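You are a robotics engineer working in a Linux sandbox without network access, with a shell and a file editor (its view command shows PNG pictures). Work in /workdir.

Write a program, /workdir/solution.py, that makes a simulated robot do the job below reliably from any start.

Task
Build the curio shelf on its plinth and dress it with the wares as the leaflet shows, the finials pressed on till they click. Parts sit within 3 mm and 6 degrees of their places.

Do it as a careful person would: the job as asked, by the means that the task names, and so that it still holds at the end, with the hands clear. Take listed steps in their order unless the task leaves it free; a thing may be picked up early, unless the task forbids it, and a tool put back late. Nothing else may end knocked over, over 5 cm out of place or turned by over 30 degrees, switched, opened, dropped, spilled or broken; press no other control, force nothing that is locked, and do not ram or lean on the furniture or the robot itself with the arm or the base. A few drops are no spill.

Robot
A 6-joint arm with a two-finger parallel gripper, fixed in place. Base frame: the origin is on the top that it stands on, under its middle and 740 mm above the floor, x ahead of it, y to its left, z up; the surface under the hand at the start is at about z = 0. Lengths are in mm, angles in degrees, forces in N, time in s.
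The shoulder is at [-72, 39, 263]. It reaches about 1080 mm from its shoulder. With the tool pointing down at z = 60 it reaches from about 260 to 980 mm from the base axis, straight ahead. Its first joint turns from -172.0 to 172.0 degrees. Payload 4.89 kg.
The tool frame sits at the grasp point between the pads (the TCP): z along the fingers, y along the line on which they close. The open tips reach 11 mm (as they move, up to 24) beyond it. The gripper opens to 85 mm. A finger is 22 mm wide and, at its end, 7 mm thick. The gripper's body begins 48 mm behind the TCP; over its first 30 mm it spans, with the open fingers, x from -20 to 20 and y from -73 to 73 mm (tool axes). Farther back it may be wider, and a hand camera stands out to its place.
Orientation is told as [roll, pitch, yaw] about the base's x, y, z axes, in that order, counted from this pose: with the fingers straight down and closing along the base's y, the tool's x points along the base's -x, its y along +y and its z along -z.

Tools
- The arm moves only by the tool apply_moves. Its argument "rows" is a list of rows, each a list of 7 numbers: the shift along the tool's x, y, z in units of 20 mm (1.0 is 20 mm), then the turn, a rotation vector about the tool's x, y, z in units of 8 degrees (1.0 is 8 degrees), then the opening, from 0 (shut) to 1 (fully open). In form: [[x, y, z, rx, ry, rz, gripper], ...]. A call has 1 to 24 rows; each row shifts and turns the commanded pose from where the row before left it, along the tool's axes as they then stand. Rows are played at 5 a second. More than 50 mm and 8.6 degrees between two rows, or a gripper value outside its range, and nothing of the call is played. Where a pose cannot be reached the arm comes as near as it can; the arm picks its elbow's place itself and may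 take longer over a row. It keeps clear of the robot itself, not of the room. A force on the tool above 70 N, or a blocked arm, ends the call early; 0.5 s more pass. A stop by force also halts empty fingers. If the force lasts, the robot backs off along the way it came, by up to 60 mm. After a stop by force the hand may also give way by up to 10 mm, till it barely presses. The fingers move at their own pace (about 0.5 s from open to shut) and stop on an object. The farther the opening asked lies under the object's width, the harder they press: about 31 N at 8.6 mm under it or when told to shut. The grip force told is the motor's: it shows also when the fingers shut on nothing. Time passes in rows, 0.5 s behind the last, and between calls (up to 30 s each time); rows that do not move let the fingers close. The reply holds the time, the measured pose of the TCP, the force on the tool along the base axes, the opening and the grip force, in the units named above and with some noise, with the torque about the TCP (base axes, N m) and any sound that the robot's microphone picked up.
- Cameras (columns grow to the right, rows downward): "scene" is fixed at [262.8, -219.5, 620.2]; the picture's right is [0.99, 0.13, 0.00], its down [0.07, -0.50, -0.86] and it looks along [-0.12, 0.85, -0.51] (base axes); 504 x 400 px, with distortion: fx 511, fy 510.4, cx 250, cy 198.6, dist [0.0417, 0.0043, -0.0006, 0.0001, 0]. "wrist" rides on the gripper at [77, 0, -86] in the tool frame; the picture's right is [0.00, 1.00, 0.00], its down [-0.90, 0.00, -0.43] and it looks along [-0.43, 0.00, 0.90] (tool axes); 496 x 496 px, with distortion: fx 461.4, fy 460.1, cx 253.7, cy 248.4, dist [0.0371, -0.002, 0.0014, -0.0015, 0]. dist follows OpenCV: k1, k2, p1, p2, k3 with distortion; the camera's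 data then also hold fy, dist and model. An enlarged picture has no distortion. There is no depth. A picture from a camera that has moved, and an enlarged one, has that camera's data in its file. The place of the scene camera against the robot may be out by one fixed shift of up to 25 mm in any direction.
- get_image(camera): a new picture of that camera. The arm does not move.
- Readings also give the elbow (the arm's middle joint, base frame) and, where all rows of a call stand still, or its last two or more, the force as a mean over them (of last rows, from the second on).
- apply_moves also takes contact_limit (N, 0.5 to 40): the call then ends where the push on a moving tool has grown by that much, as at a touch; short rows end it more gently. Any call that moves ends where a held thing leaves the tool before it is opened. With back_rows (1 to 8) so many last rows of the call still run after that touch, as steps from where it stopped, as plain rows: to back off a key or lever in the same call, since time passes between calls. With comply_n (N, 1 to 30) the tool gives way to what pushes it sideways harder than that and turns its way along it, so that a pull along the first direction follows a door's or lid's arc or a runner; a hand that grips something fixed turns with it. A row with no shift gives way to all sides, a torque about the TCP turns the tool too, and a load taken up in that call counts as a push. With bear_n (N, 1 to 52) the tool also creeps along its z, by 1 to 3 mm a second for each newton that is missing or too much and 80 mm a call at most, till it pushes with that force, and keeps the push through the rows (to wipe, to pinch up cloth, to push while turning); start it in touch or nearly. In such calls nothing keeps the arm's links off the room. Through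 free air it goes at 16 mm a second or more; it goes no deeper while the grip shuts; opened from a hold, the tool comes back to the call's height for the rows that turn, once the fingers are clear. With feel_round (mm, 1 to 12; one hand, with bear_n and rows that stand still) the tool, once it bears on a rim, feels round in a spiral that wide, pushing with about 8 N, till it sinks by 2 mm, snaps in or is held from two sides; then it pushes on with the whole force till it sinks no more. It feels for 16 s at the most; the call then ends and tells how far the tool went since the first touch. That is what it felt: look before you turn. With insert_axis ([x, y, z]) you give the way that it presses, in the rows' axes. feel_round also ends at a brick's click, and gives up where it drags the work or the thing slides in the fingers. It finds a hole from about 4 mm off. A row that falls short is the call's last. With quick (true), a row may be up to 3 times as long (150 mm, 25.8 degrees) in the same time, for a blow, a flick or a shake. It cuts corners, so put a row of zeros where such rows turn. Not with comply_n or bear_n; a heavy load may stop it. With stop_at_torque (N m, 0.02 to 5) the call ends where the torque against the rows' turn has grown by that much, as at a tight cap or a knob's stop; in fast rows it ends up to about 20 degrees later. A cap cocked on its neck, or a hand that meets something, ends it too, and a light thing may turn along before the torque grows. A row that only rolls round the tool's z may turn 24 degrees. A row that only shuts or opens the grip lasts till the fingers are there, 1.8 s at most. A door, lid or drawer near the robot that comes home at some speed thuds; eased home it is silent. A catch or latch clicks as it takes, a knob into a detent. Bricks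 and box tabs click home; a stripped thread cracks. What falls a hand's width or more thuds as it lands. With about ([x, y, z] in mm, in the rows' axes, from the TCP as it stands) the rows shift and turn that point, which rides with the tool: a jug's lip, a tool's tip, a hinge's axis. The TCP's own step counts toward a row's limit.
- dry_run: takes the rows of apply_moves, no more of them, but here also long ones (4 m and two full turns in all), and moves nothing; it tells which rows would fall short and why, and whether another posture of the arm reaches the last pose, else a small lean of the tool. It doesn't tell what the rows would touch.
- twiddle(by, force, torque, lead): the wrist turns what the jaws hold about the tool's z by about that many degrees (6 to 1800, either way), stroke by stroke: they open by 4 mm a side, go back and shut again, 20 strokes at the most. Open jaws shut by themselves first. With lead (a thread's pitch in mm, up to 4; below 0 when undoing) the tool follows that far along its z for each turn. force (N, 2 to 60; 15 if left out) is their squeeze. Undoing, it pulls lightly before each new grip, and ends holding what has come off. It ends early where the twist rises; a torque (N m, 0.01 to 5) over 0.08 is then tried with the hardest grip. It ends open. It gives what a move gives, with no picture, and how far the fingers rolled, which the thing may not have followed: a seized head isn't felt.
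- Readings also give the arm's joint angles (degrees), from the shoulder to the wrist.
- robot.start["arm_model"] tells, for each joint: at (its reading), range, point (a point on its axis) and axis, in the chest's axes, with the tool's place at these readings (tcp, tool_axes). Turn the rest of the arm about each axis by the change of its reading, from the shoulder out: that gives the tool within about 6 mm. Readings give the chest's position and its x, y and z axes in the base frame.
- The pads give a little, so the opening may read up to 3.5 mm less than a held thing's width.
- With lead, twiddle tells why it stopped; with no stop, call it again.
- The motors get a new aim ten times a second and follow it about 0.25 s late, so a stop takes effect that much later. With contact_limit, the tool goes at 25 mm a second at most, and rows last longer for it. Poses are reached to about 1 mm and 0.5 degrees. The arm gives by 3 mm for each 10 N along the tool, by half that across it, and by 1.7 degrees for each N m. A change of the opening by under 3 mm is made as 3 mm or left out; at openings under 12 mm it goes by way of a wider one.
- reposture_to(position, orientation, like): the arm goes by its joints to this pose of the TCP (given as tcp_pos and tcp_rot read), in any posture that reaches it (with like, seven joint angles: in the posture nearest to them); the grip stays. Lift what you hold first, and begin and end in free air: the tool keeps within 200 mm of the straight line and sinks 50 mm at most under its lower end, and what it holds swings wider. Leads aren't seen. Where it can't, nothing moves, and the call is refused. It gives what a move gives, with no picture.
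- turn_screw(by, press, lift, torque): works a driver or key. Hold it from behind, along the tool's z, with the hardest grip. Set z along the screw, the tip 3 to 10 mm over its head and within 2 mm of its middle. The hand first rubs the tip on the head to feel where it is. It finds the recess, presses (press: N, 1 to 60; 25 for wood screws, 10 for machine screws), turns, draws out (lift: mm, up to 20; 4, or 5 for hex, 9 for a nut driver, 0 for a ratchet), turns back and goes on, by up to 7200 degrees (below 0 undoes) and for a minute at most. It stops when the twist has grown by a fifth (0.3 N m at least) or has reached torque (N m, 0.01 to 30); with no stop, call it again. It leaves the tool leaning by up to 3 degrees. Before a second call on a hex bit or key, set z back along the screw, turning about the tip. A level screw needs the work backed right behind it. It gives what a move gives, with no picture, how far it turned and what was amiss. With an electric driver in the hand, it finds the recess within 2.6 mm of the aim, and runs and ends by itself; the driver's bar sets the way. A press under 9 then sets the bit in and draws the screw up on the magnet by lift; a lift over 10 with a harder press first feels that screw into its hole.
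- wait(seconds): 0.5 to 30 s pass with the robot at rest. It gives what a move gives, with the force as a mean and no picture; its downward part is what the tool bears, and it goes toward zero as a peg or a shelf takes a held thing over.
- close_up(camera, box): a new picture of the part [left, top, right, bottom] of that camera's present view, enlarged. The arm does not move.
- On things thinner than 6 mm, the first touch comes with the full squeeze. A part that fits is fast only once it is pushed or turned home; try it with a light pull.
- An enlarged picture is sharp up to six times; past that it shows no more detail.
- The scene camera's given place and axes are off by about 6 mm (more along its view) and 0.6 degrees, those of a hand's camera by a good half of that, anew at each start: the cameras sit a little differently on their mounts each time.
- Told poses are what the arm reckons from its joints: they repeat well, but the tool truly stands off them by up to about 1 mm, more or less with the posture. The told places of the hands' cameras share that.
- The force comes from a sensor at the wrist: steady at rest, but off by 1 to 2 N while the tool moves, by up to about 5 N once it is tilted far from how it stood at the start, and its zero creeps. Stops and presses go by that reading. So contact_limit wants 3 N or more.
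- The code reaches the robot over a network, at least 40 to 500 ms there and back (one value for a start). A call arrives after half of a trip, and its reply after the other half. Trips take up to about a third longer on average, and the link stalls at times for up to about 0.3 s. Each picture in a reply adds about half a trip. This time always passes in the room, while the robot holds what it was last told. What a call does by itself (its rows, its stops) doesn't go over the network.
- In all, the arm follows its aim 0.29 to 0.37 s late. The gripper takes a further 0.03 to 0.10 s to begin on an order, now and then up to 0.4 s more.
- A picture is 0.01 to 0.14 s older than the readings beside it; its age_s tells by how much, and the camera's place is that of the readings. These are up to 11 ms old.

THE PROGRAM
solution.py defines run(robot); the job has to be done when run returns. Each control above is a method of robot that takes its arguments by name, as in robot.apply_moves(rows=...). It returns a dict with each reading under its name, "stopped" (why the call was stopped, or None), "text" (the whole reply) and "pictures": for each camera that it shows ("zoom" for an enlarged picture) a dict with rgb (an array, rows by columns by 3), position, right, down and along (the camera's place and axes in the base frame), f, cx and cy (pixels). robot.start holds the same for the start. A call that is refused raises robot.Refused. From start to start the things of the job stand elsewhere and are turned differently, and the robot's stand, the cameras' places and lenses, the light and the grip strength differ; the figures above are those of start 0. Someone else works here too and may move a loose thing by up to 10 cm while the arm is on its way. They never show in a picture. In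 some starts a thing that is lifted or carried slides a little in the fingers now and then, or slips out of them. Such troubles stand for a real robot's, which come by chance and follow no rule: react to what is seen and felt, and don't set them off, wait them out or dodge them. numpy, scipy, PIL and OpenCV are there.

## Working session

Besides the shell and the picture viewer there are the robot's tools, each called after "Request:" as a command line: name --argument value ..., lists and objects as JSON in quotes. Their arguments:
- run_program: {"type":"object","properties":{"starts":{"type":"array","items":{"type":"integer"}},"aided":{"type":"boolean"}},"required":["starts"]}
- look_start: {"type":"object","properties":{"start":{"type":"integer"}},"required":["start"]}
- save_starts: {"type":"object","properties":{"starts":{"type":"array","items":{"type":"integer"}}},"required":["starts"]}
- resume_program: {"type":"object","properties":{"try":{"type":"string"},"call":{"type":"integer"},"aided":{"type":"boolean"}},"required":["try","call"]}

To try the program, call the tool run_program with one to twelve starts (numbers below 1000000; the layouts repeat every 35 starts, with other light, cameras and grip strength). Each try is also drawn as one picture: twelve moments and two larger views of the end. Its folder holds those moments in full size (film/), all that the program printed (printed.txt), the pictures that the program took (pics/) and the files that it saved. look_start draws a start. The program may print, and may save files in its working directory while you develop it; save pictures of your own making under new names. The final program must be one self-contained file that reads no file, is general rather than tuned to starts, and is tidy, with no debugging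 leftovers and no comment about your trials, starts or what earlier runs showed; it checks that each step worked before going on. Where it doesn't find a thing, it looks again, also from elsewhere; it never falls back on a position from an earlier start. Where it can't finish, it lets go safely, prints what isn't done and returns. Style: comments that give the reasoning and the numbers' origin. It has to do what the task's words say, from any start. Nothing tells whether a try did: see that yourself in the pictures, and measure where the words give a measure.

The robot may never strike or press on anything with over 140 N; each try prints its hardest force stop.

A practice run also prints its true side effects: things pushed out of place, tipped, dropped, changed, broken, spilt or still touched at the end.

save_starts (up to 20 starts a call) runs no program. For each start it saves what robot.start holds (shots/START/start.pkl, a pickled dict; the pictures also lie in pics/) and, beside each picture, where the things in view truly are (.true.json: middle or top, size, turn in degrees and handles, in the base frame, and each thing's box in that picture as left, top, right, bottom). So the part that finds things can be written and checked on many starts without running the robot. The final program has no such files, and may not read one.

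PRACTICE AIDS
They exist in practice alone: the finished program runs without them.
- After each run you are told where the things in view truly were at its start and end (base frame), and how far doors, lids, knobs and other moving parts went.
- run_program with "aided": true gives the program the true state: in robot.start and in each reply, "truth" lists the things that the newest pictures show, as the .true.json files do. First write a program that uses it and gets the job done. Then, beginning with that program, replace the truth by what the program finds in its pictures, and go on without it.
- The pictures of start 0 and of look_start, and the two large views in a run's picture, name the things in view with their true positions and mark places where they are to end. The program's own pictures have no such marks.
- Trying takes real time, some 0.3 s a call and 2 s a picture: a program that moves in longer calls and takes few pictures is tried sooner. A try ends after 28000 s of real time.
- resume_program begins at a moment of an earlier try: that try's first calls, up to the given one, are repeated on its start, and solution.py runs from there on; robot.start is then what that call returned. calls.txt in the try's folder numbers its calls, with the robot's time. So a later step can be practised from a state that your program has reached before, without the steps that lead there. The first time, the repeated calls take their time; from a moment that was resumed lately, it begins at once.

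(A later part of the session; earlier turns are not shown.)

```bash
cd /workdir/dev; ls -la; wc -l *.py; cat build.sh wrap.py; cat a_shapes.py
```

```text
total 196
drwxr-xr-x 2 agent agent  4096 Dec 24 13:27 .
drwxr-xr-x 9 agent agent  4096 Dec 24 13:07 ..
-rw-r--r-- 1 agent agent 11778 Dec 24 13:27 a_shapes.py
-rw-r--r-- 1 agent agent 19286 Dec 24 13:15 b_vision.py
-rwxr-xr-x 1 agent agent   190 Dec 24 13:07 build.sh
-rw-r--r-- 1 agent agent 10345 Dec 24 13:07 c_arm.py
-rw-r--r-- 1 agent agent 13990 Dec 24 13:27 d_world.py
-rw-r--r-- 1 agent agent  2381 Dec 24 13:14 dv.py
-rw-r--r-- 1 agent agent  1188 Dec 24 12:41 e1.py
-rw-r--r-- 1 agent agent  1471 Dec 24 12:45 e2.py
-rw-r--r-- 1 agent agent   667 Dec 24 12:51 e3.py
-rw-r--r-- 1 agent agent 14602 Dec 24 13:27 e_job.py
-rw-r--r-- 1 agent agent  4743 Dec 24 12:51 lib0.py
-rw-r--r-- 1 agent agent   845 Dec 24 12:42 m1.py
-rw-r--r-- 1 agent agent   720 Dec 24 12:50 m2.py
-rw-r--r-- 1 agent agent   396 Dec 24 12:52 m3.py
-rw-r--r-- 1 agent agent  1742 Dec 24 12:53 m4.py
-rw-r--r-- 1 agent agent   765 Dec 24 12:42 mont.py
-rw-r--r-- 1 agent agent   278 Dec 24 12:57 mount20.pkl
-rw-r--r-- 1 agent agent   617 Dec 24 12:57 t1.py
-rw-r--r-- 1 agent agent  2000 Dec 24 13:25 t10.py
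-rw-r--r-- 1 agent agent   563 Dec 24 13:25 t11.py
-rw-r--r-- 1 agent agent   437 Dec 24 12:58 t2.py
-rw-r--r-- 1 agent agent   663 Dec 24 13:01 t3.py
-rw-r--r-- 1 agent agent   724 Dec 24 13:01 t4.py
-rw-r--r-- 1 agent agent   758 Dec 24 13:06 t5.py
-rw-r--r-- 1 agent agent  1238 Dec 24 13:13 t6.py
-rw-r--r-- 1 agent agent   509 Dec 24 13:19 t7.py
-rw-r--r-- 1 agent agent   859 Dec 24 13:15 t8.py
-rw-r--r-- 1 agent agent  1219 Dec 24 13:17 t9.py
-rw-r--r-- 1 agent agent  1712 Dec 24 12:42 util.py
-rw-r--r-- 1 agent agent  1076 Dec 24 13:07 wrap.py
-rw-r--r-- 1 agent agent   717 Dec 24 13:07 x1.py
-rw-r--r-- 1 agent agent  1508 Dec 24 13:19 x2.py
  277 a_shapes.py
  368 b_vision.py
  212 c_arm.py
  276 d_world.py
   47 dv.py
   18 e1.py
   28 e2.py
   14 e3.py
  298 e_job.py
   88 lib0.py
   10 m1.py
   15 m2.py
    9 m3.py
   27 m4.py
   14 mont.py
   14 t1.py
   32 t10.py
    9 t11.py
    6 t2.py
   15 t3.py
   14 t4.py
   10 t5.py
   14 t6.py
    8 t7.py
   17 t8.py
   18 t9.py
   34 util.py
   26 wrap.py
   15 x1.py
   20 x2.py
 1953 total
#!/bin/bash
# build.sh file... : dev build with the logging wrapper
cd /workdir/dev; cat a_shapes.py b_vision.py c_arm.py "$@" wrap.py > ../solution.py; python3 -m py_compile ../solution.py


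# ---- DEV WRAPPER ----
import pickle, time, traceback
np.set_printoptions(precision=2,suppress=True,linewidth=200)
class Logged:
    def __init__(s,robot): s.robot=robot; s.start=robot.start; s.Refused=robot.Refused; s.log=[('start',{},s.strip(robot.start))]
    @staticmethod
    def strip(r):
        r=dict(r); r['pictures']={k:{a:b for a,b in p.items() if a!='rgb'} for k,p in r.get('pictures',{}).items()}; return r
    def __getattr__(s,name):
        def call(**kw):
            r=getattr(s.robot,name)(**kw); s.log.append((name,kw,s.strip(r))); return r
        return call
_run=run
def run(robot):
    global LOG
    LOG=Logged(robot); t0=time.time()
    try: _run(LOG)
    except Exception: print(traceback.format_exc()[-1500:])
    finally:
        pickle.dump(LOG.log,open('log.pkl','wb')); open('trace.txt','w').write('\n'.join(TRACE))
        print('calls',len(LOG.log),'real %.0f cpu %.0f'%(time.time()-t0,time.process_time()))
TRACE=[]
def dbg(*a):
    TRACE.append('[%d] '%(len(LOG.log)-1)+' '.join('%.2f'%x if isinstance(x,float) else str(x) for x in a))
"""Builds the curio shelf on its plinth and dresses it, in the order of the leaflet.

The hand camera finds every part by fitting a model of its edges to pictures: on the table, in
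the fingers and in its place. Lengths are in mm, angles in degrees, forces in N.
"""
import functools
import itertools
from collections import namedtuple

import cv2
import numpy as np
from scipy.ndimage import distance_transform_edt
from scipy.spatial import ConvexHull
from scipy.spatial.transform import Rotation

# ------------------------------------------------------------------------------------------------
# Poses (4 x 4 matrices)
# ------------------------------------------------------------------------------------------------

X, Y, Z = np.eye(3)


def unit(v):
    return v / np.maximum(np.linalg.norm(v, axis=-1, keepdims=True), 1e-9)


def pose(position=(0, 0, 0), axes=np.eye(3)):
    T = np.eye(4)
    T[:3, :3], T[:3, 3] = axes, position
    return T


def shift(x, y, z):
    return pose((x, y, z))


def turn(axis, degrees=1.0):
    """A turn about the origin by the rotation vector axis * degrees."""
    return pose(axes=cv2.Rodrigues(np.radians(np.asarray(axis, float) * degrees))[0])


def inverse(T):
    return pose(-T[:3, :3].T @ T[:3, 3], T[:3, :3].T)


def carry(T, points):
    return np.asarray(points, float) @ T[:3, :3].T + T[:3, 3]


def turn_vector(T):
    return Rotation.from_matrix(T[:3, :3]).as_rotvec(degrees=True)


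def nudged(T, change):
    """T shifted by change[:3] and turned by change[3:], both along its own axes."""
    return T @ shift(*change[:3]) @ turn(change[3:])


def difference(A, B):
    """The change with which nudged(A, change) is B."""
    D = inverse(A) @ B
    return np.r_[D[:3, 3], turn_vector(D)]


def heading(v):
    return np.degrees(np.arctan2(v[1], v[0]))


def angle_between(u, v):
    return np.degrees(np.arccos(np.clip(unit(u) @ unit(v), -1, 1)))


def apart(A, B):
    return np.linalg.norm(A[:3, 3] - B[:3, 3])


# ------------------------------------------------------------------------------------------------
# Shapes of the parts (sizes measured in close pictures of the kit)
# ------------------------------------------------------------------------------------------------

SMOOTH, CREASE, RIM = 0, 1, 2       # an edge shows only in outline / always / as the rim of a hole


def block(xs, ys, zs):
    return np.array(list(itertools.product(xs, ys, zs)), float)


def ring(radius, z, count=32):
    a = np.arange(count) * 2 * np.pi / count
    return np.column_stack([radius * np.cos(a), radius * np.sin(a), np.full(count, float(z))])


def turned(*profile):
    """A convex solid of revolution about z, from (radius, z) pairs."""
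    return np.vstack([ring(r, z) for r, z in profile])


def tube(*stations):
    """A chain of convex pieces along (x, z, radius) stations in the plane y = 0."""
    S = np.array(stations, float)
    along = unit(np.gradient(S[:, :2], axis=0))
    rings = [np.array([x, 0, z]) + ring(r, 0, 12)[:, :2] @ np.array([[-dz, 0, dx], [0, 1, 0]])
             for (x, z, r), (dx, dz) in zip(S, along)]
    return [np.vstack(pair) for pair in zip(rings, rings[1:])]


def surface_points(solid, spacing):
    """Points all over a convex solid's faces, about spacing mm apart."""
    points = [solid]
    for a, b, c in solid[ConvexHull(solid).simplices]:
        count = int(max(map(np.linalg.norm, (b - a, c - a, c - b))) * 1.5 / spacing) + 2
        s, t = np.mgrid[0:1:count * 1j, 0:1:count * 1j].reshape(2, -1, 1)
        points.append((a + s * (b - a) + t * (c - a))[(s + t)[:, 0] < 1.001])
    points = np.vstack(points)
    return points[np.unique((points / spacing).round(), axis=0, return_index=True)[1]]


class Shape:
    """A union of convex solids, with the rims of its holes given as (polygon, face normal).

    It keeps points along all edges, about 3 mm apart, which are what is fitted to pictures.
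    """

    def __init__(self, colour, solids, rims=()):
        self.colour, self.solids, self.rims = colour, solids, list(rims)
        self.round = all(np.allclose(s.mean(0)[:2], 0) and len(s) % 32 == 0 for s in solids)
        hulls = [ConvexHull(s) for s in solids]
        self.planes = [np.unique(h.equations.round(5), axis=0) for h in hulls]
        self.corners = np.vstack(solids)
        self.low, self.high = self.corners.min(0), self.corners.max(0)
        self.middle = (self.low + self.high) / 2
        self.radius = np.linalg.norm(self.corners - self.middle, axis=1).max()

        rows = []
        for index, hull in enumerate(hulls):
            own = np.vstack([self._edge_points(*edge) for edge in self._hull_edges(hull)])
            others = self.planes[:index] + self.planes[index + 1:]
            rows.append(own[self.depth(own[:, :3], others) < -0.05])    # seams are no edges
        for polygon, normal in self.rims:
            for a, b in zip(polygon, np.roll(polygon, -1, axis=0)):
                away = unit((a + b) / 2 - polygon.mean(0))
                rows.append(self._edge_points(a, b, normal, normal, away, RIM))
        rows = np.vstack(rows)
        self.point, self.step, self.face1, self.face2, self.inward = np.split(rows[:, :15], 5, 1)
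        self.kind = rows[:, 15].astype(int)

        # Points well inside, for colour checks.
        inside = np.random.default_rng(0).uniform(self.low, self.high, (4000, 3))
        self.core = inside[self.depth(inside) > 1.5][:150]

    def skin(self):
        return np.vstack([surface_points(solid, 8) for solid in self.solids])

    @staticmethod
    def _hull_edges(hull):
        for i, (corners, neighbours) in enumerate(zip(hull.simplices, hull.neighbors)):
            for opposite, j in enumerate(neighbours):
                n1, n2 = hull.equations[i, :3], hull.equations[j, :3]
                if i < j and n1 @ n2 < 0.9999:
                    a, b = hull.points[np.delete(corners, opposite)]
                    # Faces under 55 degrees apart (chamfers) are shaded too much alike to show.
                    yield a, b, n1, n2, -unit(n1 + n2), CREASE if n1 @ n2 < 0.57 else SMOOTH

    @staticmethod
    def _edge_points(a, b, face1, face2, inward, kind):
        count = max(1, round(np.linalg.norm(b - a) / 3))
        points = a + (np.arange(count)[:, None] + 0.5) / count * (b - a)
        rest = np.r_[(b - a) / count, face1, face2, inward, kind]
        return np.column_stack([points, np.tile(rest, (count, 1))])

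    def depth(self, points, planes=None):
        """How far points lie inside the shape; negative outside."""
        depth = np.full(len(points), -np.inf)
        for p in self.planes if planes is None else planes:
            depth = np.maximum(depth, -(points @ p[:, :3].T + p[:, 3]).max(1))
        return depth

    def hides(self, points, eye, grow):
        """Which points the shape, grown by so many mm, hides from the eye."""
        hidden = np.zeros(len(points), bool)
        rays = eye - points
        t = np.clip(((self.middle - points) * rays).sum(1) / (rays ** 2).sum(1), 0, 1)
        near = np.linalg.norm(points + t[:, None] * rays - self.middle, axis=1) < self.radius + 5
        if near.any():
            for p in self.planes:
                height = points[near] @ p[:, :3].T + p[:, 3] - grow
                rate = rays[near] @ p[:, :3].T
                t = -height / np.where(np.abs(rate) < 1e-9, 1e-9, rate)
                enters = np.where(rate < -1e-9, t, 0).max(1)
                leaves = np.where(rate >= -1e-9, t, 1).min(1)
                hidden[near] |= np.maximum(enters, 0) < np.minimum(leaves, 1)
        return hidden


def joined(pieces):
    """One wooden shape from (shape, pose) pairs."""
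    return Shape("wood", [carry(T, solid) for shape, T in pieces for solid in shape.solids],
                 [(carry(T, rim), T[:3, :3] @ normal)
                  for shape, T in pieces for rim, normal in shape.rims])


def slot(x, z, normal=Z):
    """The rim of an 8.8 x 28.8 mm slot: 0.4 mm of play round a tenon."""
    corners = [(-4.4, -14.4), (4.4, -14.4), (4.4, 14.4), (-4.4, 14.4)]
    return np.array([(x + dx, y, z) for dx, y in corners]), normal


def recess(x, z, radius):
    return ring(radius, z) + x * X, Z


def upright(height, windows, radius):
    """Origin in the middle of the lower shoulder; a chamfered 9 mm tenon at either end."""
    def tenon(shoulder, way):
        return np.vstack([block((-4, 4), (-14, 14), (shoulder, shoulder + 7.5 * way)),
                          block((-2.5, 2.5), (-12.5, 12.5), (shoulder + 9 * way,))])
    rims = [(ring(radius, 0)[:, [2, 0, 1]] + (5 * side, 0, z), side * X)
            for z in windows for side in (-1, 1)]
    body = block((-5, 5), (-29, 29), (0, height))
    return Shape("wood", [body, tenon(0, -1), tenon(height, 1)], rims)


def board(length, slots, recess_x, recess_radius=17, extras=()):
    """Origin in the middle of the underside."""
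    rims = [slot(x, 10) for x in slots] + [slot(x, 0, -Z) for x in slots]
    body = block((-length / 2, length / 2), (-29, 29), (0, 10))
    return Shape("wood", [body, *extras], rims + [recess(recess_x, 10, recess_radius)])


def cup(colour):
    bowl = turned((13, 0), (17.5, 4), (20.5, 9), (22, 15), (22.4, 24))
    lip = turned((22.4, 23.5), (24, 25.8), (23.6, 27.3), (22.5, 28))
    return Shape(colour, [bowl, lip], [(ring(20.8, 28), Z)])


PIN_X = 92              # the top board's pins for the finials
PIN_HEIGHT = 8
RECESS_DEPTH = 2.5
LID_SEAT = 40.5           # the lid's foot above the teapot's
PLINTH = Shape("wood", [block((-145, 145), (-42, 42), (0, 22))],
               [slot(x, 22) for x in (-120, 0, 120)] + [recess(x, 22, 17) for x in (-60, 62)])
NAME_PLATE = block(np.arange(-18, 19, 4), (-42,), (8, 11, 14))      # on the front, at -y
SHORT, MEDIUM = upright(40, [20], 12), upright(60, [30], 17)
TALL, TALLEST = upright(90, [25, 65], 14), upright(110, [30.7, 79.3], 16)
LONG_BOARD = board(180, (-72, -44, 48, 72), 0)
SHORT_BOARD = board(130, (-49, -21, 47), 15)
TOP_BOARD = board(224, (-72, 72), 0, 22.5, [solid * (side, 1, 1) for side in (-1, 1) for solid in (
    np.vstack([block((102.5, 112), (-29, 29), (10,)), block((109, 112), (-29, 29), (18,))]),
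    turned((2.7, 10), (2.7, 9 + PIN_HEIGHT), (1.9, 10 + PIN_HEIGHT)) + PIN_X * X)])
RED_CUP, WHITE_CUP, BLUE_CUP = cup("red"), cup("white"), cup("blue")
VASE = Shape("celadon", [
    turned((13.6, 0), (23.7, 47.5), (21, 56), (16.7, 63.5), (8.3, 67)),
    turned((8.3, 66), (8.3, 76)), turned((8.3, 76), (11, 81))])
TEAPOT = Shape("wood", [
    turned((19, 0), (26, 6), (30.5, 15), (31.9, 23), (30.9, 32), (27.2, 41), (22, 46.5)),
    *tube((-25, 38, 4.5), (-35, 42, 4.5), (-44.5, 38, 4.2), (-47.7, 29, 4), (-42, 20, 3.7),
          (-29, 15, 3.5)),
    *tube((24, 23, 12), (31, 32, 8.5), (34.5, 41, 5), (36, 48, 3.7))],
    [(ring(14.3, 46.5), Z), (ring(17.5, 49), Z)])
LID = Shape("wood", [
    turned((13.6, 0), (13.6, 6)), turned((16.7, 6), (17.2, 7.5), (16.7, 9.2), (10, 12), (3, 14)),
    turned((2.7, 14), (4.4, 18), (4.9, 21), (4.2, 25), (1.5, 27))])
FINIAL = Shape("brass", [
    turned((7.5, 0), (7.5, 9), (4.5, 12)), turned((4.5, 12), (7.4, 16), (7.2, 18), (4.3, 21.3), (0.5, 23))],
    [(ring(3.2, 0), -Z)])
LEAFLET = Shape("print", [np.vstack([block((-210, 210), (0, 183), (0,)),      # it leans back
                                     block((-210, 210), (143,), (270,))])])
LEAFLET_FOOT = Shape("print", [block((-210, 210), (0, 40), (0, 4))])

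# The rack holds the uprights 32 mm apart, in this order, with their shoulders 18 mm up.
RACK_ORDER = (TALLEST, TALL, MEDIUM, SHORT, MEDIUM, SHORT)
RACK_PLACES = [shift(32 * i - 80, 0, 18) for i in range(6)]
RACK = Shape("wood", [block((-96, 96), (-33, 33), (0, 18))])
FULL_RACK = joined(list(zip(RACK_ORDER, RACK_PLACES)))
```

```bash
cd /workdir/dev; cat b_vision.py
```

```text
# ------------------------------------------------------------------------------------------------
# Pictures
# ------------------------------------------------------------------------------------------------

# The hand camera in the tool frame; its axes are the picture's right, its down and its view.
MOUNT = pose((76.8, 0, -86.1), np.array([[0, 1, 0], [-0.9028, 0, -0.43], [-0.43, 0, 0.9028]]).T)
PICTURE, FOCAL = 496, 461       # its size and focal length in pixels


def ramp(value, zero, one):
    return np.clip((value - zero) / (one - zero), 0, 1)


def finger_reach(gap):
    """How far the tips stand beyond the TCP: they swing on 57 mm links, from 24 to 11 mm."""
    return 24 - 57.15 + np.sqrt(57.15 ** 2 - (gap / 2 - 6) ** 2)


def finger_solids(gap):
    """Pad, its backing and the links of either finger, in the tool frame."""
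    tip, y = finger_reach(gap), gap / 2
    one = [block((-11, 11), (y, y + 7.5), (tip - 38, tip)),
           block((-8, 8), (y + 7, y + 14), (tip - 42, tip - 6)),
           np.vstack([block((-20, 20), (y - 1, y + 30), (tip - 38, tip - 55)),
                      block((-20, 20), (5, 70), (-80,))])]
    return one + [solid * (1, -1, 1) for solid in one]


class View:
    """A hand camera picture without distortion, with the colours of the kit marked in it."""

    def __init__(self, picture, gap, optics):
        self.optics = optics
        f = picture["f"]
        self.K = np.array([[f, 0, picture["cx"]], [0, picture.get("fy", f), picture["cy"]],
                           [0, 0, 1]])
        u, _, vt = np.linalg.svd(np.array([picture[k] for k in ("right", "down", "along")]).T)
        self.told = pose(picture["position"], u @ vt)
        self.tool = self.told @ inverse(MOUNT)
        rgb = np.asarray(picture["rgb"], np.float32)
        self.size = rgb.shape[1::-1]
        self.usable = np.ones(rgb.shape[:2], np.float32)
        if "dist" in picture:
            maps = cv2.initUndistortRectifyMap(self.K, np.asarray(picture["dist"], float), None,
                                               self.K, self.size, cv2.CV_32FC1)
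            rgb = cv2.remap(rgb, *maps, cv2.INTER_CUBIC, borderMode=cv2.BORDER_REPLICATE)
            self.usable = cv2.remap(self.usable, *maps, cv2.INTER_NEAREST)
        self.rgb = np.clip(rgb, 0, 255).astype(np.uint8)
        self.fingers = self.silhouette([carry(self.tool, s) for s in finger_solids(gap)])
        # Until the mount is calibrated the fingers may show up to 5 mm off.
        margin = int(f / 110 * (1.5 if optics.calibrated else 5))
        self.usable *= 1 - cv2.dilate(self.fingers, np.ones((2 * margin + 1,) * 2, np.uint8))
        self._cache = {}

    @property
    def camera(self):
        return self.told @ self.optics.mount_error

    def project(self, points, camera=None):
        """Pixels and depths of points in the base frame."""
        local = carry(inverse(self.camera if camera is None else camera), points)
        depth = np.maximum(local[:, 2], 1.0)
        return (local[:, :2] / depth[:, None]) * np.diag(self.K)[:2] + self.K[:2, 2], depth

    def silhouette(self, solids):
        mask = np.zeros(self.size[::-1], np.uint8)
        for solid in solids:
            pixels, depth = self.project(solid)
            if (depth > 5).sum() > 2:
                outline = cv2.convexHull(np.round(pixels[depth > 5] * 8).astype(np.int32))
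                cv2.fillConvexPoly(mask, outline, 1, shift=3)
        return mask

    def apart_from(self, things):
        """1 for the pixels that show none of these (shape, pose) pairs, else 0."""
        covered = self.silhouette([carry(T, s) for shape, T in things for s in shape.solids])
        return 1 - cv2.dilate(covered, np.ones((5, 5), np.uint8))

    @staticmethod
    def sample(image, pixels):
        p = np.asarray(pixels, np.float32).reshape(len(pixels), -1, 2)
        values = cv2.remap(image, p[..., 0], p[..., 1], cv2.INTER_LINEAR)
        return values.reshape(pixels.shape[:-1] + image.shape[2:])

    def level(self, image, z, corner, cell, cells):
        """The image as it lies on the level plane at z, on a grid of cells from a corner."""
        plane = np.array([[cell, 0, corner[0]], [0, cell, corner[1]], [0, 0, z], [0, 0, 1]])
        H = self.K @ (inverse(self.camera) @ plane)[:3]
        ahead = np.add.outer(H[2, 1] * np.arange(cells), H[2, 0] * np.arange(cells)) + H[2, 2] > 0
        flags = cv2.INTER_LINEAR | cv2.WARP_INVERSE_MAP
        return cv2.warpPerspective(image, H, (cells, cells), flags=flags) * ahead

    def chroma(self):
        """log(R/G), log(G/B) and log G. The 8 counts added keep grain in the dark from showing."""
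        logs = np.log(cv2.GaussianBlur(self.rgb.astype(np.float32), (0, 0), 0.9) + 8)
        return logs[..., 0] - logs[..., 1], logs[..., 1] - logs[..., 2], logs[..., 1]

    def shading(self):
        """The picture on a square-root scale, where edges in light and in shade count alike."""
        return cv2.GaussianBlur(np.sqrt(self.rgb.astype(np.float32) + 4), (0, 0), 0.7)

    def mask(self, colour):
        """How well each pixel matches a colour, from 0 to 1."""
        if not self._cache:
            red, yellow, light = self.chroma()
            # The table takes out the colour cast: it stands (0.14, 0.27) off grey, at hue 62.
            red, yellow = red - self.optics.table[0] + 0.14, yellow - self.optics.table[1] + 0.27
            hue, strength = np.degrees(np.arctan2(yellow, red)), np.hypot(red, yellow)
            redder = red - 0.14 - 0.35 * (yellow - 0.27)
            table = (ramp(np.abs(redder), 0.10, 0.05) * ramp(yellow, 0.08, 0.15)
                     * ramp(yellow, 0.62, 0.5))
            sure = table > 0.9
            bright = light - (np.median(light[sure]) if sure.sum() > 3000 else np.log(160))
            masks = dict(
                table=table * ramp(bright, -1.2, -0.9),
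                wood=ramp(redder, 0.05, 0.12) * ramp(hue, 2, 9) * ramp(hue, 60, 52),
                red=ramp(np.abs(hue), 18, 11) * ramp(strength, 0.1, 0.25),
                blue=ramp(np.abs(hue + 115), 50, 35) * ramp(strength, 0.08, 0.16),
                celadon=ramp(np.abs((hue - 150 + 180) % 360 - 180), 55, 40)
                * ramp(strength, 0.07, 0.14),
                white=ramp(strength, 0.15, 0.09) * ramp(bright, -0.9, -0.6),
                brass=ramp(np.abs(hue - 76), 18, 12) * ramp(strength, 0.48, 0.62),
                dark=ramp(bright, -0.55, -0.75) * ramp(strength, 0.22, 0.15))
            # Printed paper is white with marks all over it; walls are white too, but plain.
            marks = ramp(cv2.blur(light, (9, 9)) - light, 0.05, 0.12) * self.usable
            masks["print"] = (ramp(cv2.GaussianBlur(marks, (0, 0), 14), 0.03, 0.07) * (1 - table)
                              * ramp(cv2.GaussianBlur(masks["white"], (0, 0), 14), 0.25, 0.4))
            self._cache = {k: (m * 255).astype(np.uint8) for k, m in masks.items()}
        return self._cache[colour].astype(np.float32) / 255 * self.usable


class Optics:
    """What is learnt about the hand camera in a run: its mount's error and the table's colour."""

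    def __init__(self):
        self.mount_error = np.eye(4)
        self.calibrated = False
        self.table = (0.14, 0.29)

    def learn_table(self, views):
        """The table is the commonest light, yellowish colour."""
        red, yellow, light = np.concatenate(
            [np.array(v.chroma())[:, ::4, ::4].reshape(3, -1) for v in views], axis=1)
        near = (np.abs(red - 0.15) < 0.14) & (np.abs(yellow - 0.42) < 0.27) & (light > np.log(80))
        if near.any():
            self.table = (float(np.median(red[near])), float(np.median(yellow[near])))


# ------------------------------------------------------------------------------------------------
# Fitting shapes to pictures
# ------------------------------------------------------------------------------------------------

# support: the share of the visible edges that the pictures show where the model has them;
# fill: the share of the body that has its colour; seen: the length of visible edge, in mm.
Fit = namedtuple("Fit", "pose support fill seen")

EDGE_CONTRAST = 0.22    # least step of the shading per pixel; grain and wood figure stay under it


def visible_edges(view, shape, T, others):
    """Indices of the shape's edge points that show in the view, and which are on its outline."""
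    eye = carry(inverse(T), view.camera[:3, 3])
    to_eye = unit(eye - shape.point)
    facing1, facing2 = (to_eye * shape.face1).sum(1), (to_eye * shape.face2).sum(1)
    outline = (facing1 > 0) != (facing2 > 0)
    inner = (shape.kind != SMOOTH) & (np.minimum(facing1, facing2) > 0.04)
    index = np.flatnonzero(outline | inner)
    if len(index):
        index = index[view.sample(view.usable, view.project(carry(T, shape.point[index]))[0]) > 0.99]
    if len(index):
        index = index[~shape.hides(shape.point[index], eye, -0.2)]
    for other, U in others:
        if len(index):
            eye = carry(inverse(U), view.camera[:3, 3])
            points = carry(inverse(U) @ T, shape.point[index])
            # Started 1.5 mm towards the eye, a ray doesn't count what the part merely touches.
            index = index[~other.hides(points + 1.5 * unit(eye - points), eye, 0.2)]
    return index, outline[index]


class EdgeSearch:
    """The steps of shading found across each of a shape's visible edges in one view."""

    def __init__(self, view, shape, T, others, reach):
        self.view = view
        index, outline = visible_edges(view, shape, T, others)
        self.points = shape.point[index]
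        if not len(index):
            return
        self.pixels, depth = view.project(carry(T, self.points))
        step = view.project(carry(T, self.points + shape.step[index]))[0] - self.pixels
        inward = view.project(carry(T, self.points + shape.inward[index]))[0] - self.pixels
        self.scale = view.K[0, 0] / depth                                   # pixels per mm
        self.length = np.linalg.norm(step, axis=1) / self.scale
        along = unit(step)
        self.normals = along[:, ::-1] * (1, -1)
        self.normals *= np.where((self.normals * inward).sum(1) > 0, -1, 1)[:, None]

        half = int(np.clip(reach * np.median(self.scale), 3, 45)) + 3
        self.offsets = np.arange(-half, half + 1.0)
        lines = self.pixels[:, None] + self.offsets[:, None] * self.normals[:, None]
        shading = view.shading()
        profile = sum(view.sample(shading, lines + k * along[:, None]) for k in (-1.5, 0, 1.5)) / 3
        change = np.linalg.norm(np.gradient(profile, axis=1), axis=2)
        # The part's side of an edge can't be table, nor can the other side of a crease.
        table = view.sample(view.mask("table"), lines)
        change_ok = 1 - np.roll(table, 2, axis=1)
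        crease = ~outline & (shape.kind[index] == CREASE)
        change_ok[crease] *= 1 - np.roll(table, -2, axis=1)[crease]
        before, after = np.roll(change, 1, axis=1), np.roll(change, -1, axis=1)
        peak = (change >= before) & (change > after) & (change > EDGE_CONTRAST) & (change_ok > 0.3)
        peak &= view.sample(view.usable, lines) > 0.99
        peak[:, :2] = peak[:, -2:] = False
        self.strength = peak * np.sqrt(np.minimum(change, 2.0)) * change_ok
        self.places = self.offsets + 0.5 * (before - after) / np.minimum(
            before - 2 * change + after, -1e-6) * peak

    def misses(self, T, camera=None):
        """How many pixels each step lies from the model's edge at pose T."""
        moved = self.view.project(carry(T, self.points), camera)[0] - self.pixels
        return self.places - (moved * self.normals).sum(1)[:, None]

    def best(self, T, spread):
        """For each edge point the likeliest step within about spread mm: its place and weight."""
        width = np.maximum(spread * self.scale, 0.8)[:, None]
        likely = self.strength / (1 + (self.misses(T) / width) ** 2) ** 2
        rows, pick = np.arange(len(likely)), likely.argmax(1)
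        weight = likely[rows, pick] * self.length / np.maximum(width[:, 0], 1) ** 2
        return self.places[rows, pick], weight

    def residuals(self, T, places, camera=None):
        moved = self.view.project(carry(T, self.points), camera)[0] - self.pixels
        return (moved * self.normals).sum(1) - places

    def supported(self, T):
        """The length of edge with a step within 0.6 mm (1.3 pixels at least) of it."""
        close = np.abs(self.misses(T)) < np.maximum(0.6 * self.scale, 1.3)[:, None]
        return self.length[(close & (self.strength > 0)).any(1)].sum()


def newton_step(residuals, count):
    """One Gauss-Newton step from zero for a function of count numbers."""
    now = residuals(np.zeros(count))
    jacobian = np.column_stack([(residuals(0.01 * e) - now) / 0.01 for e in np.eye(count)])
    return -np.linalg.lstsq(jacobian, now, rcond=None)[0]


def search_edges(views, shape, T, others, reach):
    searches = [EdgeSearch(view, shape, T, others, reach) for view in views]
    return [s for s in searches if len(s.points)]


def colour_fill(views, shape, T, others=()):
    """The share of the shape's body, as far as it is in sight, that has its colour."""
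    right = total = 0.0
    points = carry(T, shape.core)
    for view in views:
        pixels = view.project(points)[0]
        seen = view.sample(view.usable, pixels)
        for other, U in others:
            seen *= ~other.hides(carry(inverse(U), points), carry(inverse(U), view.camera[:3, 3]), 0)
        right += view.sample(view.mask(shape.colour), pixels) @ seen
        total += seen.sum()
    return right / max(total, 1)


def fit(views, shape, start, freedom, others=(), reach=4.0):
    """Fits the shape's edges to the views, from a pose that is up to reach mm off.

    freedom tells how far the pose may stray from start along and about its own axes, as six
    standard deviations or as a 6 x 6 matrix that whitens the change. others are (shape, pose)
    pairs that may hide it.
    """
    whiten = np.diag(1 / np.asarray(freedom, float)) if np.ndim(freedom) == 1 else freedom
    T = start
    for spreads in ([0.7 * reach, 0.5 * reach, 0.35 * reach], [0.25 * reach, 0.15 * reach, 0.3, 0.2]):
        searches = search_edges(views, shape, T, others, 1.5 * spreads[0] + 0.5)
        if not searches:
            return Fit(start, 0.0, 0.0, 0.0)
        for spread in np.repeat(spreads, 2):
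            picks = [s.best(T, spread) for s in searches]

            def residuals(change):
                U = nudged(T, change)
                # Neighbouring points err together, so 10 mm of edge count as one measurement.
                edges = [s.residuals(U, places) * np.sqrt(weight / 10)
                         for s, (places, weight) in zip(searches, picks)]
                return np.concatenate(edges + [whiten @ difference(start, U)])
            T = nudged(T, newton_step(residuals, 6))
    seen = sum(s.length.sum() for s in searches)
    support = sum(s.supported(T) for s in searches) / max(seen, 1)
    return Fit(T, support, colour_fill(views, shape, T, others), seen)


def on_level(T, height=0.5, lean=0.15):
    """The freedom of a thing that rests on a level top: it may only slide and turn about z."""
    R = T[:3, :3]
    return np.diag(1 / np.array([50, 50, height, lean, lean, 30])) @ np.kron(np.eye(2), R)


def calibrate(optics, views, shape, T, others):
    """Finds the error of the camera's mount, and the pose of a shape that all the views show."""
    poses = [fit([view], shape, T, on_level(T, 3, 0.3), others, 7.0).pose for view in views]
    searches = [(s, s.best(U, 0.3)) for view, U in zip(views, poses)
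                for s in search_edges([view], shape, U, others, 1.0)]
    start = T
    for spread in (None, None, None, 1.0, 0.6, 0.4, 0.3):
        if spread:
            searches = [(s, s.best(T, spread)) for s, _ in searches]

        def residuals(change):
            U, error = nudged(T, change[:6]), nudged(optics.mount_error, change[6:])
            edges = [s.residuals(U, places, s.view.told @ error) * np.sqrt(weight / 10)
                     for s, (places, weight) in searches]
            # The mount is said to be off by some 3.5 mm and 0.35 degrees.
            mount = difference(np.eye(4), error) / (3, 3, 3, 0.3, 0.3, 0.3)
            return np.concatenate(edges + [mount, on_level(start, 0.2, 0.05) @ difference(start, U)])
        change = newton_step(residuals, 12)
        T, optics.mount_error = nudged(T, change[:6]), nudged(optics.mount_error, change[6:])
    optics.calibrated = True
    return T


def candidates(views, shape, rest, centre, radius, count, yaws, others):
    """Likely poses within radius of centre, for a shape that rests as in the pose rest.

    Three level slices of the shape are slid over maps of where the views have its colour at
    those heights; its colour in a band round a slice counts against a place.
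    """
    cell = 2.0 if shape.radius < 200 else 5.0
    corners = carry(rest, shape.corners)
    reach = int((np.hypot(*corners[:, :2].T).max() + 10) / cell) + 1
    cells = 2 * (int(radius / cell) + reach) + 1
    corner = np.asarray(centre[:2]) - cell * (cells // 2)
    grid = np.mgrid[-reach:reach + 1, -reach:reach + 1][::-1].reshape(2, -1).T * cell
    low, high = corners[:, 2].min(), min(corners[:, 2].max(), 90 + rest[2, 3])
    masks = [np.array([v.mask(shape.colour), v.mask("table"), v.usable]) * v.apart_from(others)
             for v in views]
    layers = []
    for z in low + (high - low) * np.array([0.2, 0.5, 0.8]):
        own, table, seen = sum(np.array([v.level(m, z, corner, cell, cells) for m in three])
                               for v, three in zip(views, masks))
        # Table seen through a place rules it out; another colour may only stand before it.
        occupied = own / (own + 3 * table + 0.4 * np.maximum(seen - own - table, 0) + 0.02)
        points = carry(inverse(rest), np.column_stack([grid, np.full(len(grid), z)]))
        inside = (shape.depth(points) > 0).reshape(2 * reach + 1, -1)
        if inside.any():
            away = distance_transform_edt(~inside) * cell
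            band = (away > cell) & (away < 5 + 2 * cell)
            layers.append((occupied.astype(np.float32), inside, band))
    inside_area, band_area = (sum(layer[k].sum() for layer in layers) for k in (1, 2))
    best, best_yaw = -1.0, 0.0
    for yaw in yaws:
        spin = cv2.getRotationMatrix2D((reach, reach), -float(yaw), 1)
        score = 0
        for occupied, inside, band in layers:
            kernel = (inside / inside_area - 0.7 * band / band_area).astype(np.float32)
            score += cv2.matchTemplate(occupied, cv2.warpAffine(kernel, spin, kernel.shape),
                                       cv2.TM_CCORR)
        best_yaw, best = np.where(score > best, yaw, best_yaw), np.maximum(score, best)
    found = []
    while len(found) < count and best.max() > 0.25:
        row, column = np.unravel_index(best.argmax(), best.shape)
        x, y = corner + cell * (np.array([column, row]) + reach)
        found.append(shift(x, y, 0) @ turn(Z, best_yaw[row, column]) @ rest)
        cv2.circle(best, (int(column), int(row)), int(max(12, 0.4 * shape.radius) / cell), -1, -1)
    return found
```

```bash
cd /workdir/dev; cat c_arm.py
```

```text
# ------------------------------------------------------------------------------------------------
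# The arm: reach, clearance, routes and moves
# ------------------------------------------------------------------------------------------------

# Link sizes as robot.start["arm_model"] gives them.
WAIST = np.array([60.0, 0, 263])        # on the first joint's axis, at the shoulder's height
UPPER_ARM, FOREARM, WRIST_LINK, SIDE_STEP, HAND = 425, 392, 100, 134, 242
FULL_STRETCH = 811                      # shoulder to the forearm's end with the elbow bent by 14
POST = np.array([-80, -160])            # an upright post on the robot's stand
STAND = Shape("dark", [block((-160, 160), (-180, 180), (0, 105))])
FULL_GAP = 85


def hand_pose(position, yaw, lean=0.0):
    """Fingers down, the camera facing along yaw. A lean below 0 tips the fingers that way too."""
    return pose(position) @ turn(Z, yaw) @ turn(Y, lean) @ pose(axes=np.diag([-1.0, 1, -1]))


def raised(T, height):
    return shift(0, 0, height) @ T


def arm_axes(waist, pitch):
    """Unit vectors: outward, to the arm's left, and along the short wrist link."""
    out = np.array([np.cos(waist), np.sin(waist), 0])
    return out, np.array([-out[1], out[0], 0]), out * np.cos(pitch) - Z * np.sin(pitch)


def posture(T):
    """Waist angle, wrist's reach, TCP height, and the wrist's pitch, swing and roll (radians).

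    Blending these gives moves that swing round the robot and never wind the last joint past its end.
    """
    x, z = T[:3, 0], T[:3, 2]
    wrist = T[:3, 3] - HAND * z - WAIST
    waist = np.arctan2(wrist[1], wrist[0]) - np.arcsin(min(1, SIDE_STEP / np.hypot(*wrist[:2])))
    out, left, _ = arm_axes(waist, 0)
    link = unit(np.cross(z, left))
    return np.array([waist, wrist @ out, T[2, 3], np.arctan2(-link[2], link @ out),
                     np.arccos(z @ left), np.arctan2(np.cross(x, link) @ z, -link @ x)])


def from_posture(u):
    """The pose for a posture, drawn in as far as the arm's length demands."""
    waist, reach, height, pitch, swing, roll = u
    out, left, link = arm_axes(waist, pitch)
    z = left * np.cos(swing) + np.cross(left, link) * np.sin(swing)
    x = -link * np.cos(roll) - np.cross(z, link) * np.sin(roll)
    rise = height - HAND * z[2] - WRIST_LINK * link[2] - WAIST[2]
    reach = min(reach, np.sqrt(max(FULL_STRETCH ** 2 - rise ** 2, 0)) + WRIST_LINK * link @ out)
    position = WAIST + reach * out + SIDE_STEP * left + HAND * z
    return pose((*position[:2], height), np.column_stack([x, np.cross(z, x), z]))


def arm_spheres(T):
    """Rows of centre and radius that cover the arm up to the gripper; None if T is out of reach."""
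    waist, reach, _, pitch, swing, roll = posture(T)
    out, left, link = arm_axes(waist, pitch)
    wrist = T[:3, 3] - HAND * T[:3, 2]
    end = wrist - WRIST_LINK * link - SIDE_STEP * left
    stretch = np.linalg.norm(end - WAIST)
    if not (250 < stretch < FULL_STRETCH + 1 and (end - WAIST) @ out > 100
            and abs(roll) < np.radians(172) and np.sin(swing) > 0.3):
        return None
    lift = np.arctan2(end[2] - WAIST[2], (end - WAIST) @ out) + np.arccos(
        (stretch ** 2 + UPPER_ARM ** 2 - FOREARM ** 2) / (2 * stretch * UPPER_ARM))
    elbow = WAIST + UPPER_ARM * (out * np.cos(lift) + Z * np.sin(lift))
    forearm = np.linspace(elbow, end, 12) + 7 * left
    # The arm itself refuses to bring its forearm within 72 mm of the post, or its elbow within 108.
    if min(np.hypot(*(forearm[:, :2] - POST).T).min() - 76,
           np.hypot(*(forearm[0, :2] - POST)) - 110) < 0:
        return None
    corner = end + SIDE_STEP * left
    links = [(np.linspace(WAIST, elbow, 8)[3:] + 138 * left, 65), (forearm, 52),
             (np.linspace(end - 20 * left, corner, 5), 50),
             (np.linspace(corner - 25 * link, wrist, 4), 50),
             (np.linspace(wrist - 25 * T[:3, 2], wrist + 110 * T[:3, 2], 5), 47)]
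    return np.vstack([np.column_stack([centres, np.full(len(centres), radius)])
                      for centres, radius in links])


@functools.cache
def hand_skin(gap):
    """Points all over the gripper, in the tool frame; closest together on the fingertips."""
    rest = [block((-20, 20), (-38, 38), (-48, -80)), turned((38, -76), (38, -140)),
            block((60, 102), (-17, 17), (-77, -128)),       # the camera,
            block((30, 70), (-17, 17), (-100, -135)),       # its bracket
            block((-57, -35), (-17, 17), (-82, -135))]      # and the gripper's plug
    solids = finger_solids(gap) + rest
    return np.vstack([surface_points(s, 4 if s[:, 2].max() > 0 else 9) for s in solids])


def clearance(points, things):
    """The least distance of points (or spheres, with a radius added) to (shape, pose) pairs."""
    radii = points[:, 3] if points.shape[1] > 3 else np.zeros(len(points))
    least = 40.0
    for shape, T in things:
        local = carry(inverse(T), points[:, :3])
        near = np.maximum(shape.low - local, local - shape.high).max(1) < radii + least
        if near.any():
            least = min(least, (-shape.depth(local[near]) - radii[near]).min())
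    return least


def hand_clearance(poses, gap, things, load=np.zeros((0, 3))):
    """The least room for arm, hand and a load's points at these poses; -inf if out of reach."""
    spheres = [arm_spheres(T) for T in poses]
    if any(s is None for s in spheres):
        return -np.inf
    skin = np.vstack([hand_skin(round(gap)), load])
    # The arm's outline is known less well than the hand's, so it keeps 8 mm more.
    return min(clearance(np.vstack(spheres) + (0, 0, 0, 8), things),
               clearance(np.vstack([carry(T, skin) for T in poses]), things))


def line(A, B, step, turn_step=7.0):
    """Poses from A (left out) straight to B, at most step mm and turn_step degrees apart."""
    change = difference(A, B)
    count = int(max(np.linalg.norm(change[:3]) / step, np.linalg.norm(change[3:]) / turn_step)) + 1
    return [nudged(A, change * (i + 1) / count) for i in range(count)]


def sweep(A, B, step):
    """Like line, but blending the postures."""
    a, b = posture(A), posture(B)
    count = 1
    while True:
        poses = [from_posture(u) for u in np.linspace(a, b, count + 1)]
        changes = np.array([difference(P, Q) for P, Q in zip(poses, poses[1:])])
        excess = max(np.linalg.norm(changes[:, :3], axis=1).max() / step,
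                     np.linalg.norm(changes[:, 3:], axis=1).max() / 8.2)
        if excess <= 1:
            return poses[1:]
        count = int(count * excess) + 1


def route(start, goal, gap, things, load, step):
    """Poses up, across and down to goal, as low as leaves 18 mm of room; None if there is no way."""
    for height in min(start[2, 3], goal[2, 3]) + np.arange(0, 450, 25):
        A, B = (from_posture(posture(raised(T, max(0, height - T[2, 3])))) for T in (start, goal))
        if hand_clearance(sweep(A, B, 14), gap, things, load) > 18:
            # The arm lags by a third of a second: a still row at each corner stops it cutting them.
            legs = line(start, A, step), sweep(A, B, step), line(B, goal, step)
            return [T for leg in legs for T in leg + leg[-1:]]
    return None


class Arm:
    """Moves the hand and takes pictures. aim is the commanded pose, tool the measured one."""

    def __init__(self, robot):
        self.robot, self.optics = robot, Optics()
        self.opening, self.offset = FULL_GAP, np.zeros(3)
        self.note(robot.start)
        # The TCP readings and the hand camera's told place differ by a small fixed shift.
        self.offset = self.look().tool[:3, 3] - self.tool[:3, 3]
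        self.note(robot.start)
        self.aim = self.tool

    def note(self, reply):
        roll, pitch, yaw = reply["tcp_rot"]
        self.tool = (pose(reply["tcp_pos"] + self.offset) @ turn(Z, yaw) @ turn(Y, pitch)
                     @ turn(X, roll) @ hand_pose((0, 0, 0), 0))
        self.gap, self.force = reply["finger_gap"], np.array(reply["ft_force"])
        self.text = reply["text"]

    def play(self, poses, **options):
        """Goes through the poses, a row each. Returns why it stopped short, or None."""
        for first in range(0, len(poses), 24):
            chunk = poses[first:first + 24]
            changes = [difference(A, B) for A, B in zip([self.aim] + chunk, chunk)]
            rows = [[*map(float, c / (20, 20, 20, 8, 8, 8)), float(self.opening / FULL_GAP)]
                    for c in changes]
            reply = self.robot.apply_moves(rows=rows, **options)
            self.note(reply)
            stop = reply["stopped"] or ("out of reach" if "out of reach" in self.text else None)
            self.aim = self.tool if stop else chunk[-1]
            if stop:
                return stop
        return None

    def move(self, goal, step=20, **options):
        return self.play(line(self.aim, goal, step) + [goal], **options)

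    def set_fingers(self, opening):
        self.opening = float(np.clip(opening, 0, FULL_GAP))
        return self.play([self.aim] * 3)

    def look(self, shape=None, T=None):
        """A hand camera picture; enlarged round a shape at pose T, if that is small in it."""
        reply = None
        if shape is not None:
            local = carry(inverse(self.tool @ MOUNT) @ T, shape.corners)
            pixels = local[:, :2] / np.maximum(local[:, 2:], 20) * FOCAL + PICTURE / 2
            low, high = np.clip([pixels.min(0), pixels.max(0)], 0, PICTURE)
            # Keep 15 mm of the surroundings in the picture; past 4 times there is no more to gain.
            half = max((high - low).max() / 2 + 15 * FOCAL / max(local[:, 2].mean(), 20), PICTURE / 8)
            if half < 0.42 * PICTURE:
                x, y = np.clip((low + high) / 2, half, PICTURE - half)
                box = [int(v) for v in (x - half, y - half, x + half, y + half)]
                reply = self.robot.close_up(camera="wrist", box=box)["pictures"]["zoom"]
        if reply is None:
            reply = self.robot.get_image(camera="wrist")["pictures"]["wrist"]
        return View(reply, self.gap, self.optics)


def look_pose(point, yaw, distance, lean=0.0):
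    """The hand's pose that has point in the middle of the picture, at that distance."""
    T = hand_pose((0, 0, 0), yaw, lean)
    return pose(point - carry(T @ MOUNT, distance * Z)) @ T
```

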